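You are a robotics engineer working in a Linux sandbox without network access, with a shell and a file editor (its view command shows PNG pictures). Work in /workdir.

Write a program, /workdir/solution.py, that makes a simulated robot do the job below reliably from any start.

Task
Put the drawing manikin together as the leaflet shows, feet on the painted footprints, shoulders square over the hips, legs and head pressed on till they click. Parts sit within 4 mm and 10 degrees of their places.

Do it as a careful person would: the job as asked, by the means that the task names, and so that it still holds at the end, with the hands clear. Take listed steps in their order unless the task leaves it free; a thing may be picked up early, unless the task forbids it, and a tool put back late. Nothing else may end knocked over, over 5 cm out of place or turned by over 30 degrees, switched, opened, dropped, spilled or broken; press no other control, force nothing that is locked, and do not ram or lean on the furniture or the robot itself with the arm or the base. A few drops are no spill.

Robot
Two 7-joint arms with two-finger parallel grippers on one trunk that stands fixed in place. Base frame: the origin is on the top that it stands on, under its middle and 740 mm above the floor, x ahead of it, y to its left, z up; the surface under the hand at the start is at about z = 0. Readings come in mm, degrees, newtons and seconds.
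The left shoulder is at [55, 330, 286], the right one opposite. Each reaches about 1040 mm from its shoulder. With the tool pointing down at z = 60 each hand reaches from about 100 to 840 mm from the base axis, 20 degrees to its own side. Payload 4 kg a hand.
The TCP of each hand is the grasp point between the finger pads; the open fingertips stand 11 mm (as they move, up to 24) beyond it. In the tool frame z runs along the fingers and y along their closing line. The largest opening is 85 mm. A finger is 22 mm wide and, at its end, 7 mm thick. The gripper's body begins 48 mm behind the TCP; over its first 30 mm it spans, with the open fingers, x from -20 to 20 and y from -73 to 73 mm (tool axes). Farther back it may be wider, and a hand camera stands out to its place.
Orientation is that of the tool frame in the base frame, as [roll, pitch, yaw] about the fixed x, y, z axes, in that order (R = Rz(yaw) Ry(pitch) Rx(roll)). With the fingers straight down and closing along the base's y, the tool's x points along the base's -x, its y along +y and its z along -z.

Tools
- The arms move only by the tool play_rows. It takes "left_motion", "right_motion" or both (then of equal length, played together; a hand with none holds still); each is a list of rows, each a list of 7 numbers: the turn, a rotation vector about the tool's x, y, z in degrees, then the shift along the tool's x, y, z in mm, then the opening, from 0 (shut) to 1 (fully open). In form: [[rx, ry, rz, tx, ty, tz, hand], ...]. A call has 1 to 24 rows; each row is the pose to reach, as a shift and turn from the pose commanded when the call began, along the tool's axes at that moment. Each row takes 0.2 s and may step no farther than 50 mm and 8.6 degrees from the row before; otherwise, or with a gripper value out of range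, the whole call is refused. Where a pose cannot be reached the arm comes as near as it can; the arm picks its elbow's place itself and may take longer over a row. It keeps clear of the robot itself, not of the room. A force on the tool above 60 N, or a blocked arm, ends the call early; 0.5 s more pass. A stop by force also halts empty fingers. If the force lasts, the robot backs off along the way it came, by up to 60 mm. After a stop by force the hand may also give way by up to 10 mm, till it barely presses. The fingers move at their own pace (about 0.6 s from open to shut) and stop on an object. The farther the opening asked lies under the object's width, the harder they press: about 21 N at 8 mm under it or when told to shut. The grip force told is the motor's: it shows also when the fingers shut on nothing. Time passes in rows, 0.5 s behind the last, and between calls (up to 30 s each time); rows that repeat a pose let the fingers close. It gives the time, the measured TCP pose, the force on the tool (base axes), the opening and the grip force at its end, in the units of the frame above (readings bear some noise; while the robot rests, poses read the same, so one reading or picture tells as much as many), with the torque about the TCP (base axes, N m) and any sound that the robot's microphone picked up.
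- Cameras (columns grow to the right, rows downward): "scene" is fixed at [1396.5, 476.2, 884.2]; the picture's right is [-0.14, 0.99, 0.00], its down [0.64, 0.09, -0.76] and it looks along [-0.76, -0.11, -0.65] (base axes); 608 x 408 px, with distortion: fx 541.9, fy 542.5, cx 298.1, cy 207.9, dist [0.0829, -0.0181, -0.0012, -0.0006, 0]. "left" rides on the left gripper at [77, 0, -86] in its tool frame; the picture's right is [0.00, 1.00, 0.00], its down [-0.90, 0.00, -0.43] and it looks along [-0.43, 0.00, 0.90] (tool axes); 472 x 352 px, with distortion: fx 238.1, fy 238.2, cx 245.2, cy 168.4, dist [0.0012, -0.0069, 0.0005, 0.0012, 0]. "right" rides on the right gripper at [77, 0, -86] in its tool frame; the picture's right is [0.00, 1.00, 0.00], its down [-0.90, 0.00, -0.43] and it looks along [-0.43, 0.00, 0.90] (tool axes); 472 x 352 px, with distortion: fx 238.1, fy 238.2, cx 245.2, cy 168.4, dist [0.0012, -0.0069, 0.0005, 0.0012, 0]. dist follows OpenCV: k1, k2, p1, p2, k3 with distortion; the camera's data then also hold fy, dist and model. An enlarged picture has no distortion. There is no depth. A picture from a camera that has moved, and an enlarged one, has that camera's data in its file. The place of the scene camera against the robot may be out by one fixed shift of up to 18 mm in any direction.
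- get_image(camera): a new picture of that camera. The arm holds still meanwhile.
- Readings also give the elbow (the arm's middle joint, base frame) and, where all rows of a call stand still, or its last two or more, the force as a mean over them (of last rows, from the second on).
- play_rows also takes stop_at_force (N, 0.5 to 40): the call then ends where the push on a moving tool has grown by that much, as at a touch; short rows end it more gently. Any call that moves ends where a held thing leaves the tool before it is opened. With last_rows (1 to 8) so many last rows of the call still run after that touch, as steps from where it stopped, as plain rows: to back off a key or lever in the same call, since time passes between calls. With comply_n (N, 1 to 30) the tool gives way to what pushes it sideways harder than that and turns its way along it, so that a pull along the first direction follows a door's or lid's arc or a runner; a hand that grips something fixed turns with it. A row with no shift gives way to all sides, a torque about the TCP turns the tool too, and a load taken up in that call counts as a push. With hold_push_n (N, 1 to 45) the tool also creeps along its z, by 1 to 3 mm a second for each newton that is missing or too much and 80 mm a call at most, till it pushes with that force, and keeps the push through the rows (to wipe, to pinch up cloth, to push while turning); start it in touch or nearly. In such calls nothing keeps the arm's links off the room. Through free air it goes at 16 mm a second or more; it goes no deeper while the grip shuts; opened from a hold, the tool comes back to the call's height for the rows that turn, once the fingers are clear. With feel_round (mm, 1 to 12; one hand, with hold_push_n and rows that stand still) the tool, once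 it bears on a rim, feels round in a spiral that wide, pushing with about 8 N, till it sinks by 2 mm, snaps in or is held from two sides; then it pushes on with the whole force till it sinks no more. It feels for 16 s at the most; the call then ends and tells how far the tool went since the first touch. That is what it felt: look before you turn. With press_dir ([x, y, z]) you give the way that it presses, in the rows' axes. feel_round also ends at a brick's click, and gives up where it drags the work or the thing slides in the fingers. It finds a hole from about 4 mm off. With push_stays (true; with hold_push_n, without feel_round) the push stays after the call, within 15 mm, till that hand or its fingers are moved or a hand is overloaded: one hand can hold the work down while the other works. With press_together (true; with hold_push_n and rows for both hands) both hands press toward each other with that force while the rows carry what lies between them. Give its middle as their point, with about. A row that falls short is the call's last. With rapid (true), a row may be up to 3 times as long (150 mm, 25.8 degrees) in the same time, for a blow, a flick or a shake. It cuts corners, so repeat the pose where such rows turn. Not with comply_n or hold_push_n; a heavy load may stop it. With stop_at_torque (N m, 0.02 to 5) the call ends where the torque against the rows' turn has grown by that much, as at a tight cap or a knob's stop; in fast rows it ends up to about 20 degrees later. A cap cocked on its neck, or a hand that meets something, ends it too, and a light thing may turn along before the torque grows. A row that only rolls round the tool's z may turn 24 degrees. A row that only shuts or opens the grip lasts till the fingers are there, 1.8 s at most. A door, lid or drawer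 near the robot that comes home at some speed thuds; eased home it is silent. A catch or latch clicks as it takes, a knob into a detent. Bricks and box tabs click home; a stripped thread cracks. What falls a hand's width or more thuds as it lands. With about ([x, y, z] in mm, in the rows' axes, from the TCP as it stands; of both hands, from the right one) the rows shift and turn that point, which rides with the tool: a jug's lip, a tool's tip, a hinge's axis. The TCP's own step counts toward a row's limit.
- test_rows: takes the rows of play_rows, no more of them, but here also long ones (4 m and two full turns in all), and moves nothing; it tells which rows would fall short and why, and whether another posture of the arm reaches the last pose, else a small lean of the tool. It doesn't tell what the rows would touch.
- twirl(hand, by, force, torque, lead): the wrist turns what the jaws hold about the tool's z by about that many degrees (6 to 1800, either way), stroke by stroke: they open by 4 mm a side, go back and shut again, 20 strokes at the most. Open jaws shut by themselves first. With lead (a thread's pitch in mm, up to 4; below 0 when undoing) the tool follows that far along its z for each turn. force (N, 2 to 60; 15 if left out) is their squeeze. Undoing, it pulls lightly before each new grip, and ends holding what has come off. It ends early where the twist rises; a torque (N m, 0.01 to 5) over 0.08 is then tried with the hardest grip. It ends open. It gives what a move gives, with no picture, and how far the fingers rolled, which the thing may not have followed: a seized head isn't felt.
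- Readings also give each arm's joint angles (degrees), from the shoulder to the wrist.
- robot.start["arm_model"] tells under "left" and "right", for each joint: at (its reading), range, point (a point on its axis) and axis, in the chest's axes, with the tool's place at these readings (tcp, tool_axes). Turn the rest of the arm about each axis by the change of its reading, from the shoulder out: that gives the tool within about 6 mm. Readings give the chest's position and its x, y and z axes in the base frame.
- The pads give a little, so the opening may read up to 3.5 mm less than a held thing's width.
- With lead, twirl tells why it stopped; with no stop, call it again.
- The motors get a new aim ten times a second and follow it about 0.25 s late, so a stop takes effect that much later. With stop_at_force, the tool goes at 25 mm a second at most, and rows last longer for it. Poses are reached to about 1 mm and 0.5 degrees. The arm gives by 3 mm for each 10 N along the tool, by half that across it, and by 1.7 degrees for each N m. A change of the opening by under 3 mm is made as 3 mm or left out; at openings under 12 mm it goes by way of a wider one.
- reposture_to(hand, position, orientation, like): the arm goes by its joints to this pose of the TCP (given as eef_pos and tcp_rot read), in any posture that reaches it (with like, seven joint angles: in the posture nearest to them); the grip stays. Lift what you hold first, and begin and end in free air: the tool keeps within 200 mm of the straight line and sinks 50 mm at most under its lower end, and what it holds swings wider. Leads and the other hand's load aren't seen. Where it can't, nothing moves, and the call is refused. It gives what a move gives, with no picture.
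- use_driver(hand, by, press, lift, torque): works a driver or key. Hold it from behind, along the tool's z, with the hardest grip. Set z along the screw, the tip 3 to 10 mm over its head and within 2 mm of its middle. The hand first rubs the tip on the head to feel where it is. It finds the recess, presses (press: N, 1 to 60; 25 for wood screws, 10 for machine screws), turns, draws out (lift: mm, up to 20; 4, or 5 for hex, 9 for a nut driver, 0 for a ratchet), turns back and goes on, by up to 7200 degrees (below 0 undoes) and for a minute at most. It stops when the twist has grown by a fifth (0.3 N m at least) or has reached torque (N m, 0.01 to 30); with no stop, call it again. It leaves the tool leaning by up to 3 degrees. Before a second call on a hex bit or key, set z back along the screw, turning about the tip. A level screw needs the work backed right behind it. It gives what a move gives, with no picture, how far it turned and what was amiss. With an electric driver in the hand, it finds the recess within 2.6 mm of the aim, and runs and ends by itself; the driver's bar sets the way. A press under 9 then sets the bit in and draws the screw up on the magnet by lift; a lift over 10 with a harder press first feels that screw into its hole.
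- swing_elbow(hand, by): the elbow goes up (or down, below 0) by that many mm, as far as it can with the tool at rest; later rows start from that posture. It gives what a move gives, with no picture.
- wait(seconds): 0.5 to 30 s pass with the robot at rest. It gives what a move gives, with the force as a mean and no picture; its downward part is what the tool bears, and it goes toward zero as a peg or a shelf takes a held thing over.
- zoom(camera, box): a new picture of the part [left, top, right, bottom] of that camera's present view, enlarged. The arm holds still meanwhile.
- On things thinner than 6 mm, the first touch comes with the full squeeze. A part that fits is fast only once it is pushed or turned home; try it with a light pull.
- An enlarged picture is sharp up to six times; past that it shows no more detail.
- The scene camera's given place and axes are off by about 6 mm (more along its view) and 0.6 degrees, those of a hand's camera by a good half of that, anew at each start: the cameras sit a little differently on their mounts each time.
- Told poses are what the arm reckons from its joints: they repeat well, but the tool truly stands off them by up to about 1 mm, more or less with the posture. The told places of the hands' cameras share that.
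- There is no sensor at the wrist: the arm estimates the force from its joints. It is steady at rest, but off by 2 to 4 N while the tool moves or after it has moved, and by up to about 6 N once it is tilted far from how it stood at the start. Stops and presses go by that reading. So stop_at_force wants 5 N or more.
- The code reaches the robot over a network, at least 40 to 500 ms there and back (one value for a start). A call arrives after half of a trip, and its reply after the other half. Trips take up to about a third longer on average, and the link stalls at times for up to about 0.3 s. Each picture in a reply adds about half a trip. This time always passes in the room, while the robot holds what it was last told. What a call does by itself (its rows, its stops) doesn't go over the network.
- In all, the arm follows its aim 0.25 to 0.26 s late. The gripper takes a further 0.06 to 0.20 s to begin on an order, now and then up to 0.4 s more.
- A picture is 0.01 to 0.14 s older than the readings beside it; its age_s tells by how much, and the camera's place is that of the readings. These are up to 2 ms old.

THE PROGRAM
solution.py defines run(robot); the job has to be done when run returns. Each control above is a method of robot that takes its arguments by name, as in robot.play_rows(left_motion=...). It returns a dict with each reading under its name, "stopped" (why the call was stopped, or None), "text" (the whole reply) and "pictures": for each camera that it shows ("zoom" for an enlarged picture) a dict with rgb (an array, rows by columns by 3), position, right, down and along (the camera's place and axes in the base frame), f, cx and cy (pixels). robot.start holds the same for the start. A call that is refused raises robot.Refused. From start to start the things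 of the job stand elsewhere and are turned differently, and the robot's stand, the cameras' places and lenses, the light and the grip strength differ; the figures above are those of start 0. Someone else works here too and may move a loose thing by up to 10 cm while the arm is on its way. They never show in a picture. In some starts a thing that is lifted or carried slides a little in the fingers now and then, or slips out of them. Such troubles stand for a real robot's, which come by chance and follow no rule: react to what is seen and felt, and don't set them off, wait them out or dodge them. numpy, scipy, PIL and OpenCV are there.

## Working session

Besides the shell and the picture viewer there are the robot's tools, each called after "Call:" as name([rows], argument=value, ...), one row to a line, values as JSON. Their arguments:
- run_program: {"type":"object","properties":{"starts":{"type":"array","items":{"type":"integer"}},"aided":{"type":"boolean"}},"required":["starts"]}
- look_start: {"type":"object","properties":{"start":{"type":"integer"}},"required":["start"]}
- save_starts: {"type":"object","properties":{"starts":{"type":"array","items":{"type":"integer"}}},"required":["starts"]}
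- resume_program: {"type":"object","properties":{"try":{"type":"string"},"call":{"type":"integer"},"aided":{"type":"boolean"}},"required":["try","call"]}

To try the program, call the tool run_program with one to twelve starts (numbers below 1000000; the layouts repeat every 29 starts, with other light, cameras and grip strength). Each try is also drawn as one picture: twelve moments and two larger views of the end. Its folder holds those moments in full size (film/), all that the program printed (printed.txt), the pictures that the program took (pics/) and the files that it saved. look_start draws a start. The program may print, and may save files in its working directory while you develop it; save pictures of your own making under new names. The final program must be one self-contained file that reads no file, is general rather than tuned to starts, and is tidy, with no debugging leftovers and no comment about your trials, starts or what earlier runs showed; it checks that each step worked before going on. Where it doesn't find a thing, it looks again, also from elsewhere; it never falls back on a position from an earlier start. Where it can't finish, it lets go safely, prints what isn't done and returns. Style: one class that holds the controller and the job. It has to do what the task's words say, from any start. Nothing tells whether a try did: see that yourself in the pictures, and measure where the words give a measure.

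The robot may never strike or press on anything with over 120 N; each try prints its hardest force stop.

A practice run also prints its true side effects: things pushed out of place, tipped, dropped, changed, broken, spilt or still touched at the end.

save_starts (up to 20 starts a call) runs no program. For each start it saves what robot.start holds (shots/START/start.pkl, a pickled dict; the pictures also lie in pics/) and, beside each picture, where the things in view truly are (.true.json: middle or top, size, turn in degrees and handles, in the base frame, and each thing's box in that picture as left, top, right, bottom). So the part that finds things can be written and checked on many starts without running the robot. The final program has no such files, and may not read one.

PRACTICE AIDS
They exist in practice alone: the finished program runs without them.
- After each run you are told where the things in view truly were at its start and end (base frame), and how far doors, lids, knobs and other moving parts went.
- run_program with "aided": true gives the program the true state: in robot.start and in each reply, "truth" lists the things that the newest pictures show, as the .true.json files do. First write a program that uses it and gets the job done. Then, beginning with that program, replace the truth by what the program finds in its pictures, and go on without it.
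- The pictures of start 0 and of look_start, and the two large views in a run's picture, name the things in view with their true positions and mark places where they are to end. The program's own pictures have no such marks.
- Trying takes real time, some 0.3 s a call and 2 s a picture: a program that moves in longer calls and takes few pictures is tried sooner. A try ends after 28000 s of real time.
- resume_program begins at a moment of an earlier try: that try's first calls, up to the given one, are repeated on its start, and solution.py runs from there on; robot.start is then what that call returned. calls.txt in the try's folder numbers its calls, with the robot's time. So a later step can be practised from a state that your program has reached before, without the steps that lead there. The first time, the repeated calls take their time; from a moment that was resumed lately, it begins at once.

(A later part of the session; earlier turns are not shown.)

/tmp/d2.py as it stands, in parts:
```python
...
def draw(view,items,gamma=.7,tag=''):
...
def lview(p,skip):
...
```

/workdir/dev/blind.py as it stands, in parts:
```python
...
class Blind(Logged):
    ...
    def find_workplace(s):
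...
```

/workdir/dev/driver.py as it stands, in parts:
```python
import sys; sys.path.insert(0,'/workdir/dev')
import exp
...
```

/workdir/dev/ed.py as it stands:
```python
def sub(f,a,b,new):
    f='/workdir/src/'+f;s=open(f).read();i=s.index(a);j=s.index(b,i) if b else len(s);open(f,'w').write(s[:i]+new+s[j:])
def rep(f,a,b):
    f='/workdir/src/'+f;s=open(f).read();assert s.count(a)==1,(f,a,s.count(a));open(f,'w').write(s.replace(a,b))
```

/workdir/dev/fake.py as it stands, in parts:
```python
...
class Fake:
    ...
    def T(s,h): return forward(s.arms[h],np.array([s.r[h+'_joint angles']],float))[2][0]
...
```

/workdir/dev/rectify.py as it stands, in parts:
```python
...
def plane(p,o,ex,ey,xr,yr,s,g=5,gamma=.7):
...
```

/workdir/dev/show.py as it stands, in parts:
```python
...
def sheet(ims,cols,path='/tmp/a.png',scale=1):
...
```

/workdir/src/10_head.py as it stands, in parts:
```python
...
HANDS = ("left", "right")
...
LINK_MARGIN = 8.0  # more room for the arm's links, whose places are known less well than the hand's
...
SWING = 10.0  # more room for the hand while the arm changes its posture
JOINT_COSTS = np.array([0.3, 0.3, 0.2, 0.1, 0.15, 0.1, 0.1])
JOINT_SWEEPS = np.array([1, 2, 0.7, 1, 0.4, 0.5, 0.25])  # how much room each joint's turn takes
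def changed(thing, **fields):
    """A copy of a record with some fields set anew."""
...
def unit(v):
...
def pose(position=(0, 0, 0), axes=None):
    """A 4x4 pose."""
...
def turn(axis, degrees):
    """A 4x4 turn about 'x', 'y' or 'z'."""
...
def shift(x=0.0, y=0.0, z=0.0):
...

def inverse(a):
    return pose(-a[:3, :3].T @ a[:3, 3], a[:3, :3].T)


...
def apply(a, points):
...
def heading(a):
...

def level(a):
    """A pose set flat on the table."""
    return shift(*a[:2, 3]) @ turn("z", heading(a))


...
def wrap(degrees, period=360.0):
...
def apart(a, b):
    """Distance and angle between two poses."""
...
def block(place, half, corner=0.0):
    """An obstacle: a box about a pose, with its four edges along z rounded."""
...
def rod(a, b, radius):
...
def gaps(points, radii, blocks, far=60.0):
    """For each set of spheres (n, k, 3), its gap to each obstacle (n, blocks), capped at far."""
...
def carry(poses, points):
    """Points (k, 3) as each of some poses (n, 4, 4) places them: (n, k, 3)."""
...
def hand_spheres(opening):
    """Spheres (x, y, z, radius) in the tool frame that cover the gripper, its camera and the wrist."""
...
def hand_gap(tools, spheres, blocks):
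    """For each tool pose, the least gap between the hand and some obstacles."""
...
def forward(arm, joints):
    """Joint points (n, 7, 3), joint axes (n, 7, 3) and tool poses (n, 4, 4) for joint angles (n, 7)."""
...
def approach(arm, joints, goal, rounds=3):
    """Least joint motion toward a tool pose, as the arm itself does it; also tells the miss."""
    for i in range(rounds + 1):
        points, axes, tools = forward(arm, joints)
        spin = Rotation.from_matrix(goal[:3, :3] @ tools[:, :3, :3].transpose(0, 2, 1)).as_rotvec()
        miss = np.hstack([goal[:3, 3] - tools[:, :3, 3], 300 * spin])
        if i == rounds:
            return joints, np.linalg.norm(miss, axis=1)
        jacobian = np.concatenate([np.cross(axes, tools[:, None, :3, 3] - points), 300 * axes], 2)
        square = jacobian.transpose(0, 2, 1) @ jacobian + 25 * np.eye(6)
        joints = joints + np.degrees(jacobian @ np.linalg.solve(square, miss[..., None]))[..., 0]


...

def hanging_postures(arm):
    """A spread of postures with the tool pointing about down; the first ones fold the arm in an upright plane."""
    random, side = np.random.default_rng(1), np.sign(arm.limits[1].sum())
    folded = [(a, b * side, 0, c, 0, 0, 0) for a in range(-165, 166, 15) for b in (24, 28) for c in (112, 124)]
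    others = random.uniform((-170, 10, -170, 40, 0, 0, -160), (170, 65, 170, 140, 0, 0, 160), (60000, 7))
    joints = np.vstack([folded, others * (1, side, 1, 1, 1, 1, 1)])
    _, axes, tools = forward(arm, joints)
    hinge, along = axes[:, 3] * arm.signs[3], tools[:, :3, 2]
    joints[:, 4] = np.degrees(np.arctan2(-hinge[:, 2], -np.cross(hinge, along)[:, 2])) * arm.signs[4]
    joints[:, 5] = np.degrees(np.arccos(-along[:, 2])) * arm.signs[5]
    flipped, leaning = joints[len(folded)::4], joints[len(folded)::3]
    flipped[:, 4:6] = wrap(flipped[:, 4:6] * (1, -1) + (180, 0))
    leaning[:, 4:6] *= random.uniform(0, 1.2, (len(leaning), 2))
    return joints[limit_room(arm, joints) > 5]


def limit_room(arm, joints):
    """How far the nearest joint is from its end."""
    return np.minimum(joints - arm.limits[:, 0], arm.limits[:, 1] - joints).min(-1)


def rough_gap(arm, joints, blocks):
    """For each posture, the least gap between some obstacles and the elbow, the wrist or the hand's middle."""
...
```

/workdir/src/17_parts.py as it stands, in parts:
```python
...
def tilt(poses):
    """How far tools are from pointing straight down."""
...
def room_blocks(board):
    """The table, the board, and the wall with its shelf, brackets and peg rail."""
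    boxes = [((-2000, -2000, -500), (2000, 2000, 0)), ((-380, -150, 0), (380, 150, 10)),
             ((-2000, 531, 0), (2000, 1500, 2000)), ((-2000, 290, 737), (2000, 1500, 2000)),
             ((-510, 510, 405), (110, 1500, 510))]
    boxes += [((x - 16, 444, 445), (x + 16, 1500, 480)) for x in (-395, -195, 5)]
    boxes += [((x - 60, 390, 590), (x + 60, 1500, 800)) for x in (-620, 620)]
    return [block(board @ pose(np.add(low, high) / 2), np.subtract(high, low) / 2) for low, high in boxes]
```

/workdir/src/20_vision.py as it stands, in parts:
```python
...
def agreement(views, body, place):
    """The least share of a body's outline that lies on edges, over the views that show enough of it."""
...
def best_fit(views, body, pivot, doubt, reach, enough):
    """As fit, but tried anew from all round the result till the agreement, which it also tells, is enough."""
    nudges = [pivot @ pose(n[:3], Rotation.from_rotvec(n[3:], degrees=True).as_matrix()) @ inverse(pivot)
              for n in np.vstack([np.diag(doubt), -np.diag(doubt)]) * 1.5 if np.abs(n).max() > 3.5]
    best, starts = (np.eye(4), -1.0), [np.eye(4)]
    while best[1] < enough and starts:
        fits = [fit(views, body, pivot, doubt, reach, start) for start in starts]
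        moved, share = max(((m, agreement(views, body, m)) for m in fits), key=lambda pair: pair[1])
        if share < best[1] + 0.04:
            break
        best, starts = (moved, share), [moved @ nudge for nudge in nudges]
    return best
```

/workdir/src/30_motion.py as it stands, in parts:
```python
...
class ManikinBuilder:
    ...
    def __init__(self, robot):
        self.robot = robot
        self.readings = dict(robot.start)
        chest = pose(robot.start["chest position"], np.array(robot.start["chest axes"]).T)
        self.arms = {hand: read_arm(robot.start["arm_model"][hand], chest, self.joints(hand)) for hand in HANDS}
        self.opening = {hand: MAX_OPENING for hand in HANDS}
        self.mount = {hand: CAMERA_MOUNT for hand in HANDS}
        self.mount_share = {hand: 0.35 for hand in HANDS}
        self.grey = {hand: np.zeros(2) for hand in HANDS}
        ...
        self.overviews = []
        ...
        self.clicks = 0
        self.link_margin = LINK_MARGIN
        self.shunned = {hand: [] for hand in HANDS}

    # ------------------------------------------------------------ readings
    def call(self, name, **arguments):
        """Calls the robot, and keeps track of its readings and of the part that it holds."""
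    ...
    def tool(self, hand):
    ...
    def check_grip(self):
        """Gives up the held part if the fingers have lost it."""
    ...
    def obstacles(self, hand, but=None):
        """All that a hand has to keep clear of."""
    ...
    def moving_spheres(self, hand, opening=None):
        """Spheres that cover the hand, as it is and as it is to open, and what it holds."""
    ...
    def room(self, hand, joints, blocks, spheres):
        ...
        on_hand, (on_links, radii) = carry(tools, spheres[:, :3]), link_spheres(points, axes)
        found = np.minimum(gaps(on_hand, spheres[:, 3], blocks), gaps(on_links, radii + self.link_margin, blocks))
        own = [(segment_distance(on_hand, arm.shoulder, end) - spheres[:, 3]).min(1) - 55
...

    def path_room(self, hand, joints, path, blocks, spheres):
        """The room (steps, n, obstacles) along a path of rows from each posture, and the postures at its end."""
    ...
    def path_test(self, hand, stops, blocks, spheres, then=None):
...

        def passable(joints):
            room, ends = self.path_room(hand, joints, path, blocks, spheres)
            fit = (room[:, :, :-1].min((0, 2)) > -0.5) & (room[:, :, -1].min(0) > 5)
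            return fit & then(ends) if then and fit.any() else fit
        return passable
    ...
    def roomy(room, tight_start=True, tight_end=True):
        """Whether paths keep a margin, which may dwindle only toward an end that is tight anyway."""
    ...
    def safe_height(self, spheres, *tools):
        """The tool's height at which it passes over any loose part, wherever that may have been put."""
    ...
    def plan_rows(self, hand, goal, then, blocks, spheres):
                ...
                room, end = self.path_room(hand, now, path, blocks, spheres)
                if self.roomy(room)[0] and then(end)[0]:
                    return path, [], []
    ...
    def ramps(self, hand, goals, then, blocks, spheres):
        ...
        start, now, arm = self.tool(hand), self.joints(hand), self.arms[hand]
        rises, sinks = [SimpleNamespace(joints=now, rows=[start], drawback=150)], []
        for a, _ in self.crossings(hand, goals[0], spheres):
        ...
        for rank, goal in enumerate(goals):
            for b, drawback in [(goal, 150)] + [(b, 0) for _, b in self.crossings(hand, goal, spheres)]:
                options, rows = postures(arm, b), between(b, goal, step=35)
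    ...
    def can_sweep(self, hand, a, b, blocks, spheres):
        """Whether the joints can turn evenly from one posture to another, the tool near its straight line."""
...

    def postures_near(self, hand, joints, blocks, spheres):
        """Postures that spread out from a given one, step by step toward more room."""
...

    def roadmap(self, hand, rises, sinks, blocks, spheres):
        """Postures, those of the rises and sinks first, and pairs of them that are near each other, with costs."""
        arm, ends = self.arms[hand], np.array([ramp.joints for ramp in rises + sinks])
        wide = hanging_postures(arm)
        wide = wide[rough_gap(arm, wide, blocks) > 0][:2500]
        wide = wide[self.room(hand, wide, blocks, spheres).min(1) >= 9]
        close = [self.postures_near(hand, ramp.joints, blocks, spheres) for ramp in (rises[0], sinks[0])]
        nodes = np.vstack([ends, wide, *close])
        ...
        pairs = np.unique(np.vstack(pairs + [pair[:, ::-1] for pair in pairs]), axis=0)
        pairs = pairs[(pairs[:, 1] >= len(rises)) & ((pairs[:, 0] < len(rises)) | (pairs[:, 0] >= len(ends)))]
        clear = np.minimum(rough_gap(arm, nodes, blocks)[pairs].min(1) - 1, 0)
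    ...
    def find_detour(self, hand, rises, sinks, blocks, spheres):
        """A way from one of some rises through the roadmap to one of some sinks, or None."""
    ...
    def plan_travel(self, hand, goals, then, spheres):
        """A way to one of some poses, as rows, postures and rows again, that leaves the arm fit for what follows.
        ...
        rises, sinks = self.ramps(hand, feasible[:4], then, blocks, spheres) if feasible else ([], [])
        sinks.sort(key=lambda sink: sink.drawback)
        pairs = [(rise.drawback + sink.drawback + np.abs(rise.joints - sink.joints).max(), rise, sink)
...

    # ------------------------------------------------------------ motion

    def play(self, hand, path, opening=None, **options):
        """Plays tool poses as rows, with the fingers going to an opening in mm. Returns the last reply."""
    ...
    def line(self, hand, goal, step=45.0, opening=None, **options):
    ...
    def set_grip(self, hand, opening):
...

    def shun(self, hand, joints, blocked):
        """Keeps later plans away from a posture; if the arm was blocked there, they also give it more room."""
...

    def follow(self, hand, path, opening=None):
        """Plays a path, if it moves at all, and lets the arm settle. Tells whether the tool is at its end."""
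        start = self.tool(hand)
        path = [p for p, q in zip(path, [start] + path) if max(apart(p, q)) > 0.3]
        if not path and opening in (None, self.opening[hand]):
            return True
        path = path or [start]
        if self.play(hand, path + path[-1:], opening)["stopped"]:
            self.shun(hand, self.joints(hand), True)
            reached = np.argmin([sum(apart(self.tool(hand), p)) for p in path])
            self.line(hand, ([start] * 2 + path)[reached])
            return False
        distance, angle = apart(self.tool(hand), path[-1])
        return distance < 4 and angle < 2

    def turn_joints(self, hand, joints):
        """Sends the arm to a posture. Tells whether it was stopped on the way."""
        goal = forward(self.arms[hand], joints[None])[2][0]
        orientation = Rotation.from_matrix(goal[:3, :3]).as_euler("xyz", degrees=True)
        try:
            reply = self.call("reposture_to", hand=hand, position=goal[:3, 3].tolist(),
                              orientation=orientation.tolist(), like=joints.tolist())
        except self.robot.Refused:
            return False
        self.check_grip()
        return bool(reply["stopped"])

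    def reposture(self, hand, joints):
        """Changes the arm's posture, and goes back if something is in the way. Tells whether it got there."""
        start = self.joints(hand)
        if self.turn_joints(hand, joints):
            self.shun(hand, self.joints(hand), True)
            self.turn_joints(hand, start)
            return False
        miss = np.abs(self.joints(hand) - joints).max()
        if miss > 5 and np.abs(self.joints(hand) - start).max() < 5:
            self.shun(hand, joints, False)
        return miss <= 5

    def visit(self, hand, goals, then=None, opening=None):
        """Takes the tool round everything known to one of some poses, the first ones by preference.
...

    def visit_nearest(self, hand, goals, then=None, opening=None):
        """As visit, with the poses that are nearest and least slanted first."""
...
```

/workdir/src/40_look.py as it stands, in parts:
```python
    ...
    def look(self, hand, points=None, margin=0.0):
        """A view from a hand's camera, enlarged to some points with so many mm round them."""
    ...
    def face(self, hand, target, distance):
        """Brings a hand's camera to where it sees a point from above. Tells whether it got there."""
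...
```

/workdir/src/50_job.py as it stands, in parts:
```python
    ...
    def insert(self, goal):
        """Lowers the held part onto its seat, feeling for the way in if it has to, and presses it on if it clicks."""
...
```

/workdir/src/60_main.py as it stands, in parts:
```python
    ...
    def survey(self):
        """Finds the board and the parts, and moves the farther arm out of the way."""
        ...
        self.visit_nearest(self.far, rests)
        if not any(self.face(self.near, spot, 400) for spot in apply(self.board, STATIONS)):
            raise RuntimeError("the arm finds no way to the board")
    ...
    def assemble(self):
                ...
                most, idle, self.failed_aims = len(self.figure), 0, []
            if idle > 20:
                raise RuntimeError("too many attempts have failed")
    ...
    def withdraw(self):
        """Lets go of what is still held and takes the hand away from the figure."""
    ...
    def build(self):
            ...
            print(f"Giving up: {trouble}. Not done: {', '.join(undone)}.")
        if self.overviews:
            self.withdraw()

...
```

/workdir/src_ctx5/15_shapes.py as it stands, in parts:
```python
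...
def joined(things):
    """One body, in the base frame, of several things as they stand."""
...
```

```bash
cd /workdir; cp -r src src_ctx6; cd dev; cat > /tmp/e1.py <<'E'
import sys;sys.path.insert(0,'/workdir/dev')
from ed import *
rep('10_head.py','''        spin = Rotation.from_matrix(goal[:3, :3] @ tools[:, :3, :3].transpose(0, 2, 1)).as_rotvec()
        miss = np.hstack([goal[:3, 3] - tools[:, :3, 3], 300 * spin])''','''        spin = Rotation.from_matrix(goal[..., :3, :3] @ tools[:, :3, :3].transpose(0, 2, 1)).as_rotvec()
        miss = np.hstack([goal[..., :3, 3] - tools[:, :3, 3], 300 * spin])''')
rep('10_head.py','''def hanging_postures(arm):
    """A spread of postures with the tool pointing about down; the first ones fold the arm in an upright plane."""
    random, side = np.random.default_rng(1), np.sign(arm.limits[1].sum())
''','''def hanging_postures(arm, random):
    """A spread of postures with the tool pointing about down; the first ones fold the arm in an upright plane."""
    side = np.sign(arm.limits[1].sum())
''')
rep('10_head.py','''def inverse(a):''','''def motions(numbers):
    """Poses (n, 4, 4) from shifts and rotation vectors (n, 6)."""
    result = np.tile(np.eye(4), (len(numbers), 1, 1))
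    result[:, :3, 3], result[:, :3, :3] = numbers[:, :3], Rotation.from_rotvec(numbers[:, 3:], degrees=True).as_matrix()
    return result


def inverse(a):''')
rep('20_vision.py','''    nudges = [pivot @ pose(n[:3], Rotation.from_rotvec(n[3:], degrees=True).as_matrix()) @ inverse(pivot)
              for n in np.vstack([np.diag(doubt), -np.diag(doubt)]) * 1.5 if np.abs(n).max() > 3.5]
''','''    nudges = 1.5 * np.vstack([np.diag(doubt), -np.diag(doubt)])
    nudges = pivot @ motions(nudges[np.abs(nudges).max(1) > 3.5]) @ inverse(pivot)
''')
sub('17_parts.py','    boxes = [((-2000','ZZZ' and None,'''    boxes = [((-2000, -2000, -500), (2000, 2000, 0)), ((-380, -150, 0), (380, 150, 10)),
             ((-2000, 531, 0), (2000, 1500, 2000)), ((-2000, 290, 737), (2000, 1500, 2000)),
             ((-520, 516, 410), (120, 1500, 495))]
    boxes += [((x - 60, 390, 590), (x + 60, 1500, 800)) for x in (-620, 620)]
    pegs = [rod(*apply(board, [(x, 530, 450), (x, 450, 464)]), 11) for x in (-400, -200, 0)]
    return [block(board @ pose(np.add(low, high) / 2), np.subtract(high, low) / 2) for low, high in boxes] + pegs
''')
rep('30_motion.py','''        self.link_margin = LINK_MARGIN
        self.shunned = {hand: [] for hand in HANDS}
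''','''        self.random = np.random.default_rng(0)
        self.shunned = {hand: [] for hand in HANDS}
        self.wedged = False
''')
rep('30_motion.py','radii + self.link_margin','radii + LINK_MARGIN')
rep('30_motion.py','''        def passable(joints):
            room, ends = self.path_room(hand, joints, path, blocks, spheres)
            fit = (room[:, :, :-1].min((0, 2)) > -0.5) & (room[:, :, -1].min(0) > 5)
            return fit & then(ends) if then and fit.any() else fit''','''        def passable(joints, slack=0.0):
            room, ends = self.path_room(hand, joints, path, blocks, spheres)
            fit = (room[:, :, :-1].min((0, 2)) > -0.5 - slack) & (room[:, :, -1].min(0) > 5 - 2 * slack)
            return fit & then(ends, slack) if then and fit.any() else fit''')
rep('30_motion.py','if self.roomy(room)[0] and then(end)[0]:','if self.roomy(room)[0] and then(end, 3)[0]:')
sub('30_motion.py','    def postures_near','    def roadmap','''    def wriggle(self, hand, joints, blocks, spheres):
        """Small steps of the tool that lead from a posture to more room, each with the posture that it leaves."""
        arm, height = self.arms[hand], self.safe_height(spheres, turn("x", 180))
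        joints, tools = joints[None, None], forward(arm, joints[None])[2][None]
        floors, steps = np.minimum(self.room(hand, joints[0], blocks, spheres) - 1.5, 8), np.zeros((1, 6))
        for size in np.geomspace(2, 14, 30).clip(0, 10):
            i = self.random.integers(len(steps), size=90)
            steps = 1.3 * unit(steps[i]) + self.random.normal(0, 0.5, (90, 6))
            goals = tools[i, -1] @ motions(unit(steps) * size * (1.6, 1.6, 1.6, 0.35, 0.35, 0.7))
            reached, miss = approach(arm, joints[i, -1], goals, 2)
            room = self.room(hand, reached, blocks, spheres)
            lack = np.maximum(36 - room, 0) ** 2 / 20
            lack = lack.sum(1) + np.maximum(height - goals[:, 2, 3], 0) / 4 + tilt(goals) / 2
            best = [j for j in lack.argsort() if miss[j] < 1 and (room[j] >= floors[i[j]]).all()][:9]
            if not best:
                break
            joints, tools = (np.hstack([old[i], new[:, None]])[best] for old, new in ((joints, reached), (tools, goals)))
            floors, steps = np.maximum(floors[i], np.minimum(room - 4, 8))[best], steps[best]
        return list(tools[0]), joints[0]

    def winding_ramps(self, hand, ramps, blocks, spheres):
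        """Ramps that wind out of the tight postures among some others; their rows lead outward."""
        found, starts = [], []
        for ramp in ramps:
            if ramp.drawback >= TIGHT and len(starts) < 4 and all(np.abs(ramp.joints - q).max() > 30 for q in starts):
                starts.append(ramp.joints)
                rows, joints = self.wriggle(hand, ramp.joints, blocks, spheres)
                free = self.room(hand, joints, blocks, spheres + (0, 0, 0, SWING)).min(1) > 2
                found += [SimpleNamespace(joints=joints[i], rows=rows[:i + 1], drawback=ramp.drawback - 90 + 2 * i)
                          for i in np.flatnonzero(free)[::-4]]
        return found

''')
rep('30_motion.py','''        wide = hanging_postures(arm)
''','''        wide = hanging_postures(arm, self.random)
''')
sub('30_motion.py','''        close = [self.postures_near''','''        pairs = pairs[(pairs[:, 1] >=''','''        nodes = np.vstack([ends, wide])
        weighted = nodes * JOINT_SWEEPS
        nearest = len(ends) + KDTree(weighted[len(ends):]).query(weighted, 30)[1]
        pairs = np.column_stack([np.arange(nearest.size) // 30, nearest.ravel()])
        pairs = np.unique(np.vstack([pairs, pairs[:, ::-1]]), axis=0)
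''')
rep('30_motion.py','rows=[start], drawback=150)','rows=[start], drawback=TIGHT)')
rep('30_motion.py','[(goal, 150)]','[(goal, TIGHT)]')
rep('10_head.py','JOINT_COSTS =','TIGHT = 300  # the drawback of a change of posture that begins or ends close to things\nJOINT_COSTS =')
rep('30_motion.py','ramp.drawback - 90 + 2 * i','ramp.drawback - TIGHT / 2 + 2 * i')
sub('30_motion.py','''        sinks.sort(key=lambda sink''','''    # ------------------------------------------------------------ motion''','''        if not sinks:
            return None
        wide = spheres + (0, 0, 0, SWING)
        pairs = [(rise.drawback + sink.drawback + np.abs(rise.joints - sink.joints).max(), rise, sink)
                 for rise in rises for sink in sinks]
        for _, rise, sink in sorted(pairs, key=lambda pair: pair[0])[:30]:
            if self.can_sweep(hand, rise.joints, sink.joints, blocks, wide):
                return rise.rows, [sink.joints], sink.rows
        sinks.sort(key=lambda sink: sink.drawback)
        for _ in range(2):
            rises += self.winding_ramps(hand, rises, blocks, spheres)
            sinks += [changed(ramp, rows=ramp.rows[::-1]) for ramp in self.winding_ramps(hand, sinks, blocks, spheres)]
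            way = self.find_detour(hand, rises, sinks, blocks, wide)
            if way is not None:
                return way
        return None

''')
sub('30_motion.py','    def shun(','    def visit_nearest','''    def follow(self, hand, path, opening=None):
        """Plays a path, if it moves at all, and lets the arm settle. Tells whether the tool is at its end."""
        start = self.tool(hand)
        path = [p for p, q in zip(path, [start] + path) if max(apart(p, q)) > 0.3]
        if not path and opening in (None, self.opening[hand]):
            return True
        path = path or [start]
        if self.play(hand, path + path[-1:], opening)["stopped"]:
            self.shunned[hand].append(self.joints(hand))
            reached = np.argmin([sum(apart(self.tool(hand), p)) for p in path])
            self.wedged = bool(self.line(hand, ([start] * 2 + path)[reached], step=10)["stopped"])
            return False
        distance, angle = apart(self.tool(hand), path[-1])
        return distance < 4 and angle < 2

    def turn_joints(self, hand, joints):
        """Sends the arm to a posture. Tells whether it was stopped on the way."""
        goal = forward(self.arms[hand], joints[None])[2][0]
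        try:
            reply = self.call("reposture_to", hand=hand, position=goal[:3, 3].tolist(), orientation=angles(goal),
                              like=joints.tolist())
        except self.robot.Refused:
            return False
        self.check_grip()
        return bool(reply["stopped"])

    def reposture(self, hand, joints):
        """Changes the arm's posture, in stages so short that it picks no way of its own. Tells whether it got there."""
        stages = int(np.abs(joints - self.joints(hand)).max() / 50) + 1
        for stage in np.linspace(self.joints(hand), joints, stages + 1)[1:]:
            start = self.joints(hand)
            if self.turn_joints(hand, stage):
                self.shunned[hand].append(self.joints(hand))
                self.wedged = self.turn_joints(hand, start)
                return False
            if np.abs(self.joints(hand) - stage).max() > 9:
                self.shunned[hand].append(stage)
                return False
        return True

    def visit(self, hand, goals, then=None, opening=None):
        """Takes the tool round everything known to one of some poses, the first ones by preference.

        Tells whether it got there; then(goal) gives the test that the posture there has to pass.
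        The fingers go to an opening: before the move if it is narrower, else after it."""
        then = then or (lambda goal: lambda joints, slack=0: np.ones(len(joints), bool))
        narrow = None
        if opening is not None:
            narrow, room = min(opening, self.opening[hand]), hand_gap(np.array(goals), hand_spheres(opening), self.obstacles(hand))
            goals = [goal for goal, gap in zip(goals, room) if gap > 1]
        for _ in range(4):
            way = None if self.wedged else self.plan_travel(hand, goals, then, self.moving_spheres(hand, narrow))
            if way is None:
                return False
            first, route, last = way
            goal = (first + last)[-1]
            if (self.follow(hand, first, narrow) and all(self.reposture(hand, joints) for joints in route)
                    and self.follow(hand, last) and max(apart(self.tool(hand), goal)) < 4
                    and then(goal)(self.joints(hand)[None], 5)[0]):
                return self.follow(hand, [], opening)
        return False

''')
rep('10_head.py','''def level(a):''','''def angles(a):
    """Roll, pitch and yaw of a pose."""
    yaw = heading(a)
    rest = turn("z", -yaw) @ a
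    return [*np.degrees(np.arctan2((-rest[1, 2], -rest[2, 0]), (rest[1, 1], rest[0, 0]))).tolist(), yaw]


def level(a):''')
rep('60_main.py','''        if not any(self.face(self.near, spot, 400) for spot''','''        self.set_grip(self.near, 20)
        if not any(self.face(self.near, spot, 400) for spot''')
rep('60_main.py','''            if idle > 20:''','''            if self.wedged:
                raise RuntimeError("the arm is caught on something")
            if idle > 20:''')
rep('60_main.py','''        if self.overviews:
            self.withdraw()''','''        if self.overviews and not self.wedged:
            self.withdraw()''')
E
python3 /tmp/e1.py; cat > starts.py <<'E'
"""can the survey's first moves be planned from every saved start posture?"""
from blind import *
import io,contextlib
for k in eval(sys.argv[1]):
    with contextlib.redirect_stdout(io.StringIO()):
        try: F=Fake(k)
        except Exception: continue
    b=Blind(F);t0=time.time();out=io.StringIO()
    with contextlib.redirect_stdout(out):
        try: b.survey()
        except (RuntimeError,AssertionError) as e: print('FAILED',repr(e))
    if out.getvalue() or time.time()-t0>6: print(k,out.getvalue().replace('\n',' '),'cpu',round(time.time()-t0),'clock',F.r['clock'],flush=True)
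E
export OMP_NUM_THREADS=1; python3 -c "
from exp import *
R=Rotation.random(5,random_state=1).as_matrix()
for r in list(R)+[turn('y',90)[:3,:3]@turn('x',30)[:3,:3]]: print(np.abs(Rotation.from_euler('xyz',angles(pose(axes=r)),degrees=True).as_matrix()-r).max())"; (python3 starts.py "[1,3,4,121]" & python3 starts.py "[145,1000,2020,2030,2025]"; wait)
```

```text
3.3306690738754696e-16
3.3306690738754696e-16
2.220446049250313e-16
2.220446049250313e-16
1.6653345369377348e-16
8.040613248383183e-17
3 plan visit_nearest ['leg'] None 7; plan visit_nearest ['leg'] None 8; plan visit_nearest ['leg'] None 8; plan visit_nearest ['leg'] None 8; plan visit_nearest ['leg'] None 8;  cpu 46 clock 40.9
```

```bash
cd /workdir/dev; cat > /tmp/q6.py <<'E'
import sys;sys.path.insert(0,'/workdir/dev')
from blind import *
import io,contextlib
names=['table','board','wall','shelf','rail','br1','br2','peg1','peg2','peg3','leaf']
for k in eval(sys.argv[1]):
    with contextlib.redirect_stdout(io.StringIO()): F=Fake(k)
    b=Blind(F);b.find_workplace();h=b.near;b.set_grip(h,20)
    bl=room_blocks(F.board);lf=[t for t in F.things if t.kind=='leaflet'][0];bl.append(block(lf.place @ LEAFLET_LEAN @ shift(0, 12, 150), (222, 20, 162)))
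    def show(q,tag=''):
        sp=b.moving_spheres(h);r=b.room(h,q[None],bl,sp)[0][:-1];T=forward(b.arms[h],q[None])[2]
        g=gaps(carry(T,sp[:,:3]),sp[:,3],bl)[0]
        print(tag,q.round().astype(int),apply(inverse(F.board),T[0,:3,3]).round(),round(float(tilt(T[0]))),[(names[i],round(x),'H' if g[i]==x else 'L') for i,x in enumerate(r) if x<12])
    print('--',k);show(b.joints(h))
    rows,J=b.wriggle(h,b.joints(h),b.obstacles(h),b.moving_spheres(h))
    for i in range(3,len(J),6): show(J[i],i)
    print(len(J))
E
python3 /tmp/q6.py "[3,145,1000,1]"
```

```text
-- 3
 [  41  -25   81   89 -155  -94   41] [ 37. 428. 387.] 0 [('wall', -6, 'L'), ('shelf', -17, 'L'), ('rail', 5, 'H'), ('peg3', -7, 'H')]
3 [  40  -24   80   91 -155  -93   39] [ 37. 423. 384.] 2 [('wall', 4, 'L'), ('shelf', -14, 'L'), ('peg3', -3, 'H')]
9 [  33  -21   73   95 -157  -90   34] [ 24. 404. 382.] 3 [('shelf', -15, 'L'), ('peg3', 10, 'H')]
15 [  23  -23   58  101 -157  -87   27] [ 12. 373. 379.] 6 [('shelf', -10, 'L')]
21 [  12  -25   38  110 -155  -84    6] [-24. 347. 368.] 12 [('shelf', 3, 'L')]
27 [  -2  -29   20  121 -153  -79  -27] [-59. 341. 345.] 19 []
31
-- 145
 [  48  -26   99  111   29   67 -139] [ 39. 429. 238.] 0 [('wall', -10, 'L'), ('shelf', -4, 'L'), ('rail', 1, 'H'), ('peg3', -8, 'H'), ('leaf', 3, 'H')]
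3 [  52  -26  101  110   29   68 -142] [ 46. 427. 239.] 1 [('wall', -7, 'L'), ('shelf', -5, 'L'), ('rail', 5, 'H'), ('peg3', 3, 'H'), ('leaf', 1, 'H')]
9 [  60  -26  107  106   31   71 -148] [ 59. 428. 245.] 5 [('wall', 2, 'L'), ('shelf', -5, 'L'), ('leaf', 4, 'H')]
15 [  71  -26  114  101   34   78 -159] [ 76. 434. 257.] 11 [('shelf', -2, 'L'), ('leaf', 11, 'H')]
21 [  86  -32  121   88   39   92 -166] [107. 438. 281.] 20 []
27 [  97  -36  122   76   45  102 -159] [157. 418. 318.] 24 []
31
-- 1000
 [  38  -25   80   90 -155  -94   42] [-28. 434. 386.] 0 [('wall', -6, 'L'), ('shelf', -17, 'L'), ('rail', -1, 'H'), ('peg3', -17, 'H')]
3 [  38  -24   79   91 -155  -93   41] [-31. 428. 385.] 1 [('wall', 4, 'L'), ('shelf', -15, 'L'), ('rail', 8, 'H'), ('peg3', -10, 'H')]
9 [  33  -22   74   94 -157  -91   37] [-22. 406. 383.] 2 [('shelf', -14, 'L'), ('peg3', 6, 'H')]
15 [  23  -22   57  102 -155  -87   29] [-11. 381. 378.] 8 [('shelf', -10, 'L')]
21 [  11  -26   37  111 -152  -82    7] [  8. 355. 374.] 16 [('shelf', 5, 'L')]
27 [  -3  -30   24  118 -152  -75  -25] [ 29. 353. 366.] 22 []
31
-- 1
 [  38  -26   79   91 -154  -93   41] [-129.  433.  379.] 0 [('wall', -10, 'L'), ('shelf', -10, 'L'), ('rail', -1, 'H'), ('peg2', 3, 'H'), ('leaf', 7, 'L')]
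3 [  36  -24   78   92 -155  -93   40] [-125.  428.  380.] 1 [('wall', 2, 'L'), ('shelf', -11, 'L'), ('rail', 9, 'H'), ('peg2', 8, 'H'), ('leaf', 8, 'L')]
9 [  28  -23   68   97 -155  -89   36] [-115.  414.  379.] 5 [('shelf', -10, 'L'), ('leaf', 11, 'L')]
15 [  23  -22   57  102 -154  -86   30] [-118.  382.  380.] 10 [('shelf', -11, 'L')]
21 [  12  -24   39  109 -152  -82    6] [-97. 352. 374.] 15 [('shelf', -1, 'L')]
27 [  -3  -30   21  118 -151  -78  -27] [-57. 351. 365.] 22 []
31
```

```bash
cd /workdir/dev; cat > /tmp/e2.py <<'E'
import sys;sys.path.insert(0,'/workdir/dev')
from ed import *
sub('10_head.py','def hanging_postures','def limit_room','''def hanging_postures(arm, random):
    """A spread of postures with the tool pointing about down; the first ones fold the arm in an upright plane."""
    folded = [(0, b, 0, c, 0, 0, 0) for b in (24, 28) for c in (112, 124) for _ in range(2)]
    others = random.uniform((-170, 10, -170, 40, 0, 0, -160), (170, 65, 170, 140, 0, 0, 160), (60000, 7))
    joints = np.vstack([folded, others]) * (1, np.sign(arm.limits[1].sum()), 1, 1, 1, 1, 1)
    _, axes, tools = forward(arm, joints)
    hinge, along = axes[:, 3] * arm.signs[3], tools[:, :3, 2]
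    joints[:, 4] = np.degrees(np.arctan2(-hinge[:, 2], -np.cross(hinge, along)[:, 2])) * arm.signs[4]
    joints[:, 5] = np.degrees(np.arccos(-along[:, 2])) * arm.signs[5]
    flipped, leaning = joints[len(folded)::4], joints[len(folded)::3]
    flipped[:, 4:6] = wrap(flipped[:, 4:6] * (1, -1) + (180, 0))
    leaning[:, 4:6] *= random.uniform(0, 1.2, (len(leaning), 2))
    joints[1:len(folded):2, 4:6] = np.c_[(165, -165, -165, 165), -joints[1:len(folded):2, 5]]
    joints = np.vstack([swung(joints[:len(folded)]), joints[len(folded):]])
    return joints[limit_room(arm, joints) > 5]


def swung(joints):
    """Some postures, each with the first joint at many angles."""
    return np.array([(first, *rest) for first in range(-165, 166, 15) for rest in joints[:, 1:]])


''')
rep('30_motion.py','''        wide = hanging_postures(arm, self.random)
        wide = wide[rough_gap(arm, wide, blocks) > 0][:2500]''','''        outermost = [max(ramps, key=lambda ramp: len(ramp.rows)).joints for ramps in (rises, sinks)]
        wide = np.vstack([swung(np.array(outermost)), hanging_postures(arm, self.random)])
        wide = wide[rough_gap(arm, wide, blocks) > 0][:2600]''')
E
python3 /tmp/e2.py; export OMP_NUM_THREADS=1; K="sorted(int(x) for x in os.listdir('/workdir/shots'))"; (python3 starts.py "$K[::2]" & python3 starts.py "$K[1::2]"; wait)
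```

```text
(no output)
```

```bash
cd /workdir/dev; export OMP_NUM_THREADS=1; (python3 blind.py "[1,2,11,12,25,26,4,0,3,5,6,7,8,9]" > /tmp/b1.txt 2>&1 &  python3 blind.py "[10]+list(range(13,25))+[27,28]" > /tmp/b2.txt 2>&1 &) ; cd /workdir; grep -B1 -h "Trying again: the seat\|doesn't show" runs/016_start{153,155}/detail.txt | grep -v "^--" | cut -c1-150; grep -h "fit inspect.*neck" runs/016_start*/detail.txt
```

```text
       fit measure_seat 65 ['hips'] [-0.3  0.1 -0.5] [ 0.1 -0.   0.1] 0.41
Trying again: the seat of the ball is not where it was.
       identify 137 [-826.    4.   20.] [] -> None 2.6
The neck doesn't show clearly on its seat, but it went on and lies nowhere else.
       fit measure_seat 57 ['plinth'] [0.2 0.  0.2] [-0.1  0.1 -0.1] 0.34
Trying again: the seat of the leg is not where it was.
       fit measure_seat 61 ['plinth'] [-0.1  0.  -0.1] [-0.1  0.  -0. ] 0.37
Trying again: the seat of the leg is not where it was.
       fit measure_seat 118 ['hips', 'ball'] [-0. -0.  0.] [ 0. -0.  0.] 0.0
Trying again: the seat of the chest is not where it was.
       fit measure_seat 120 ['hips', 'ball'] [-0. -0.  0.] [ 0. -0.  0.] 0.0
Trying again: the seat of the chest is not where it was.
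       fit measure_seat 122 ['hips', 'ball'] [-0. -0.  0.] [ 0. -0.  0.] 0.0
Trying again: the seat of the chest is not where it was.
       fit inspect 109 ['neck'] [0.  0.  2.3] [-0.1  0.2  0. ] 0.32
       fit inspect 110 ['neck'] [-0.1  0.   4.7] [-0.  -0.2 -0.1] 0.37
       fit inspect 111 ['neck'] [-0.6  0.3 22.3] [-0.9 -1.9 -0.4] 0.56
       fit inspect 113 ['neck'] [-0.1  0.   4.1] [-0.1 -0.3 -0.1] 0.13
       fit inspect 114 ['neck'] [ 0.1 -0.1 -2.6] [0.4 0.6 0.1] 0.18
       fit inspect 115 ['neck'] [-0.2  0.2  6.5] [-0.6 -1.2  0.5] 0.24
       fit inspect 116 ['neck'] [-0.1  0.1  6.3] [-0.2 -0.3 -0. ] 0.18
       fit inspect 158 ['neck'] [-0.1 -0.1 -0.2] [ 0.2 -0.  -0.1] 0.81
       fit inspect 140 ['neck'] [-0.1 -0.1 -0. ] [ 0.2 -0.2  0.3] 0.67
       fit inspect 108 ['neck'] [-0.1  0.   0. ] [-0.1 -0.   0.2] 0.81
```

```bash
cd /workdir/dev; cat > look.py <<'E'
"""draw logged things on logged pictures: look.py run:idx[:kinds] ..."""
import sys;sys.path.insert(0,'/tmp')
from d2 import *
ims=[];C={}
for a in sys.argv[1:]:
    r,i,*k=a.split(':');r=glob.glob(f'/workdir/runs/{r}')[0];L=C.get(r) or C.setdefault(r,pickle.load(open(r+'/log.pkl','rb')));p=L[int(i)]
    sel=[n for n,t in enumerate(p['things']) if k and t[0] in k[0].split(',') and (len(k)<2 or t[2]==k[1])]
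    v=lview(p,sel);items=[(joined([SimpleNamespace(kind=p['things'][n][0],place=p['things'][n][1]) for n in sel]),np.eye(4))] if sel else []
    ims.append(draw(v,items,tag=a+(' %.2f'%agreement([v],*items[0]) if sel else '')))
sheet(ims,3)
E
cp /tmp/d2.py d2.py; python3 look.py 016*165:84:hips,ball:figure 016*153:65:hips:figure 016*155:57:plinth 016*155:117:hips,ball:figure 016*155:118:hips,ball:figure 016*153:109:neck:figure 016*153:111:neck:figure 016*153:113:neck:figure 016*153:115:neck:figure; grep -n -A12 "fit inspect 109" ../runs/016_start153/detail.txt | cut -c1-200;  grep -B9 "fit inspect 109" ../runs/016_start153/detail.txt | cut -c1-200
```

```text
232:       fit inspect 109 ['neck'] [0.  0.  2.3] [-0.1  0.2  0. ] 0.32
233- 395.6 play r 4  [ 414.  -274.7  391.7] q [-127  -23 -122   74   -3  101   64] F [-0.2  0.2  0.4] w 85.2 0.1 
234-       fit measure_seat 110 ['chest'] [-0.1  0.3 -0.2] [ 0.1 -0.   0.1] 0.74
235-       fit inspect 110 ['neck'] [-0.1  0.   4.7] [-0.  -0.2 -0.1] 0.37
236- 398.4 play r 3  [ 447.7 -357.4  390.9] q [-140  -25 -122   72   -3   99   76] F [-1.2  0.4  1.8] w 85.2 0.0 
237-       fit measure_seat 111 ['chest'] [ 0.4 -0.  -0.1] [ 0.  -0.   0.2] 0.74
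238-       fit inspect 111 ['neck'] [-0.6  0.3 22.3] [-0.9 -1.9 -0.4] 0.56
239-===== grip neck 1 ('cost', 37, 'width', 15, 'at', array([ 0. ,  0. , 25.9]), 'z', array([-0., -0., -1.]), 'y', array([-0.7, -0.7,  0. ]), 'tilt', 0) 0.6
240- 403.3 play r 6  [ 428.1 -348.6  377.2] q [-144  -12 -126   84  -10   89  107] F [-0.9  0.8  0.5] w 29.2 0.1 
241-       fit confirm 112 ['neck'] [-1.  -1.3  0.1] [-0.  0. -0.] 0.52
242- 407.6 play r 16 {'stop_at_force': 9} [ 427.8 -349.8  306.2] q [-145  -14 -127   96  -12   76  109] F [-1.1  0.   1.9] w 28.8 0.0 
243- 408.7 play r 1  [ 427.7 -349.9  306.5] q [-144  -14 -127   96  -11   76  109] F [-0.3  0.7  2. ] w 15.6 23.6 
244- 409.5 play r 1  [ 427.7 -349.8  306.5] q [-144  -14 -127   96  -11   76  109] F [-0.3  0.7  2.1] w 15.6 24.6 
       fit measure_seat 106 ['chest'] [ 0.2 -0.5 -0.7] [-0.  -0.  -0.9] 0.58
 383.9 play r 6  [ 433.7 -337.1  326.6] q [-129  -37 -123   80    9   94   70] F [-3.1  0.8  1.1] w 14.8 23.7 
       fit measure_hold 107 ['neck'] [ 0.6 -0.  -0.5] [ 0.  -6.1 -0.2] 0.73
       fit measure_seat 108 ['chest'] [-0.8  0.8  0.3] [0.2 0.1 0.2] 0.5
 388.0 play r 6 {'stop_at_force': 8} [ 432.1 -340.3  305.3] q [-130  -35 -124   84    6   89   70] F [-1.4  1.4  0.8] w 14.8 24.4 
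 390.0 play r 10 {'stop_at_force': 7} [ 433.1 -340.5  298.3] q [-130  -35 -124   85    6   87   70] F [-1.2 -0.1  2.3] w 14.8 23.4 ["stopped in row 7 (right hand): the force on the tool changed by as 
 391.5 play r 1  [ 433.2 -340.2  298.3] q [-130  -35 -124   85    6   87   70] F [-1.   0.   1.5] w 21.2 0.0 
 393.0 play r 4  [ 446.4 -310.2  342.6] q [-130  -36 -123   74    5   97   71] F [-2.5  0.  -1. ] w 21.2 0.0 
       fit measure_seat 109 ['chest'] [0.1 0.1 0.2] [0.2 0.2 0.5] 0.83
       fit inspect 109 ['neck'] [0.  0.  2.3] [-0.1  0.2  0. ] 0.32
numpy/_core/fromnumeric.py:3860: RuntimeWarning: Mean of empty slice.
  return _methods._mean(a, axis=axis, dtype=dtype,
numpy/_core/_methods.py:144: RuntimeWarning: invalid value encountered in scalar divide
  ret = ret.dtype.type(ret / rcount)
Traceback (most recent call last):
  File "/workdir/dev/look.py", line 9, in <module>
    ims.append(draw(v,items,tag=a+(' %.2f'%agreement([v],*items[0]) if sel else '')))
               ~~~~^^^^^^^^^^^^^^^^^^^^^^^^^^^^^^^^^^^^^^^^^^^^^^^^^^^^^^^^^^^^^^^^^
  File "/tmp/d2.py", line 7, in draw
    l=outline(view,body,place);m,t=find_edges(view,l,1.2);ok=(t>.15)&(np.abs(m)<np.hypot(.45,.9/l.scale))
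                                   ~~~~~~~~~~^^^^^^^^^^^^
  File "/tmp/built_7915.py", line 708, in find_edges
    colours = sum(sample(view.image, across + s * sideways) for s in (-1, 0, 1)) / 3
              ~~~^^^^^^^^^^^^^^^^^^^^^^^^^^^^^^^^^^^^^^^^^^^^^^^^^^^^^^^^^^^^^^^
  File "/tmp/built_7915.py", line 708, in <genexpr>
    colours = sum(sample(view.image, across + s * sideways) for s in (-1, 0, 1)) / 3
                  ~~~~~~^^^^^^^^^^^^^^^^^^^^^^^^^^^^^^^^^^^
  File "/tmp/built_7915.py", line 641, in sample
    return cv2.remap(image, pixels.astype(np.float32), None, cv2.INTER_LINEAR, borderMode=cv2.BORDER_REPLICATE)
           ~~~~~~~~~^^^^^^^^^^^^^^^^^^^^^^^^^^^^^^^^^^^^^^^^^^^^^^^^^^^^^^^^^^^^^^^^^^^^^^^^^^^^^^^^^^^^^^^^^^^
cv2.error: OpenCV(4.12.0) /io/opencv/modules/imgproc/src/imgwarp.cpp:1703: error: (-215:Assertion failed) !_map1.empty() in function 'remap'
```

View /tmp/a.png

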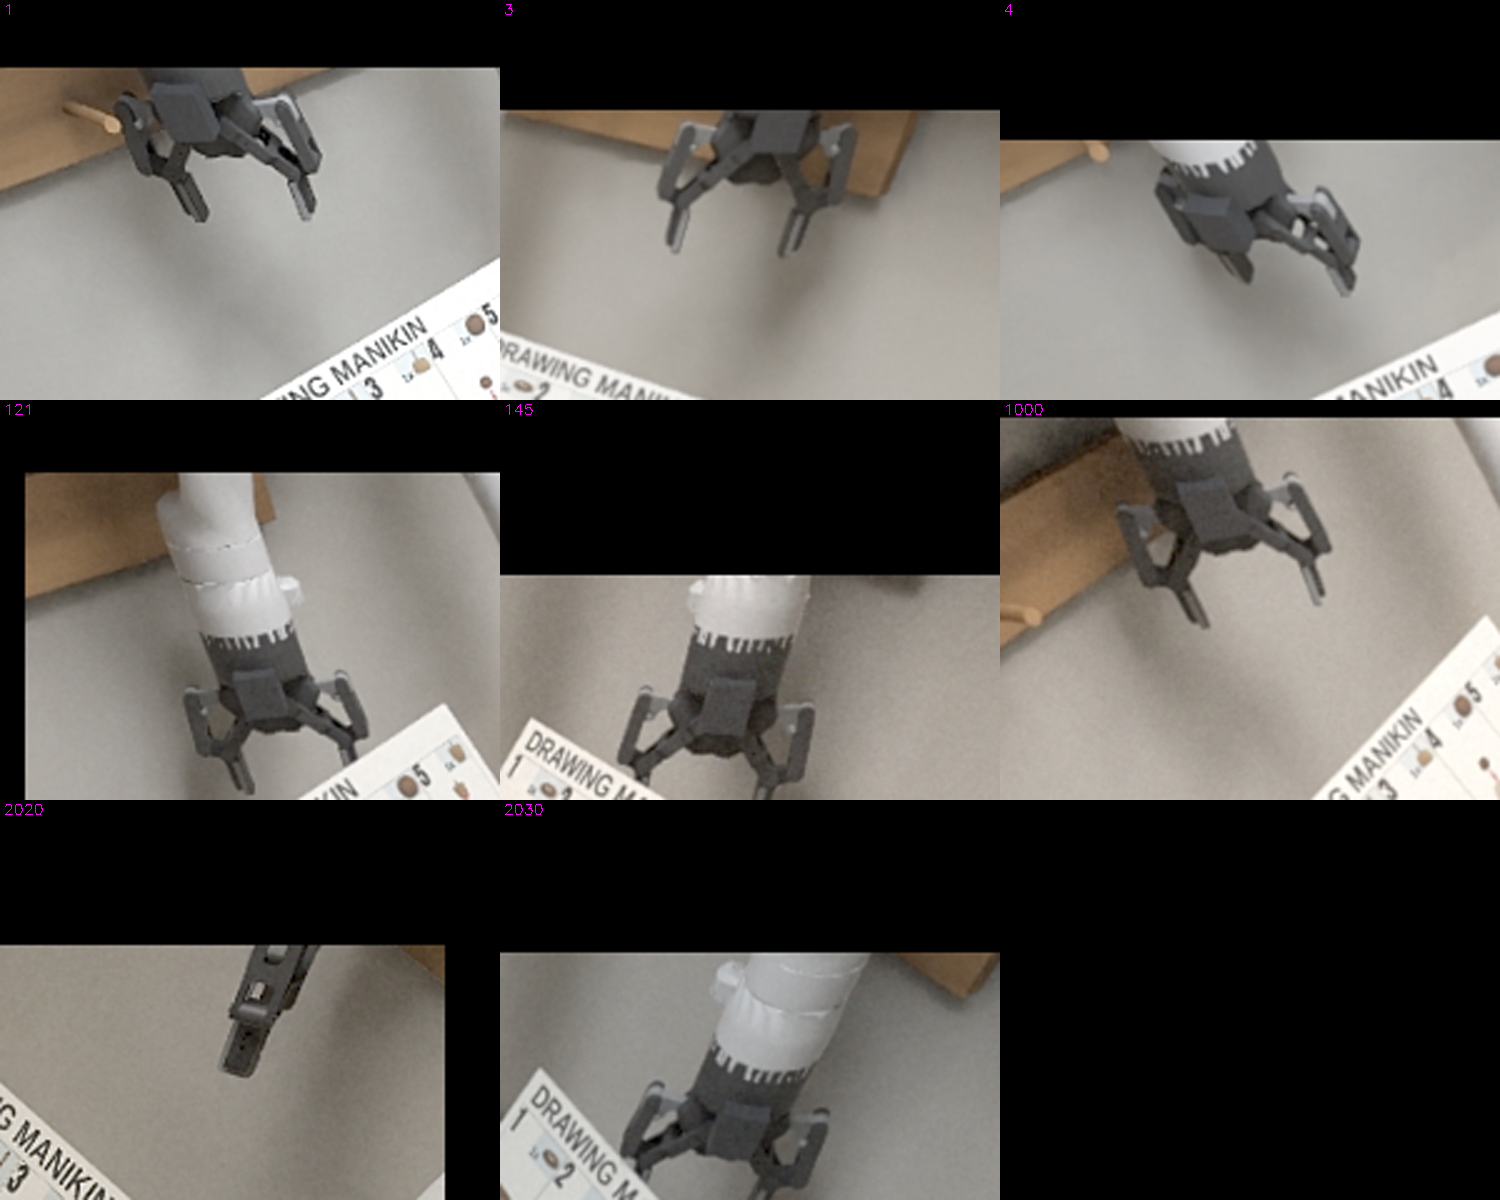

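```bash
cd /workdir/dev; sed -i 's/        l=outline(view,body,place);m,t=/        l=outline(view,body,place)\n        if len(l.points)<3: continue\n        m,t=/' d2.py; sed -i '/sys.path.insert(0,.\/tmp.)/d' look.py;  python3 look.py 016*165:84:hips,ball:figure 016*153:65:hips:figure 016*155:57:plinth 016*155:117:hips,ball:figure 016*155:118:hips,ball:figure 016*153:108:neck:held 016*153:109:neck:figure 016*153:111:neck:figure 016*153:115:neck:figure
```

```text
(no output)
```

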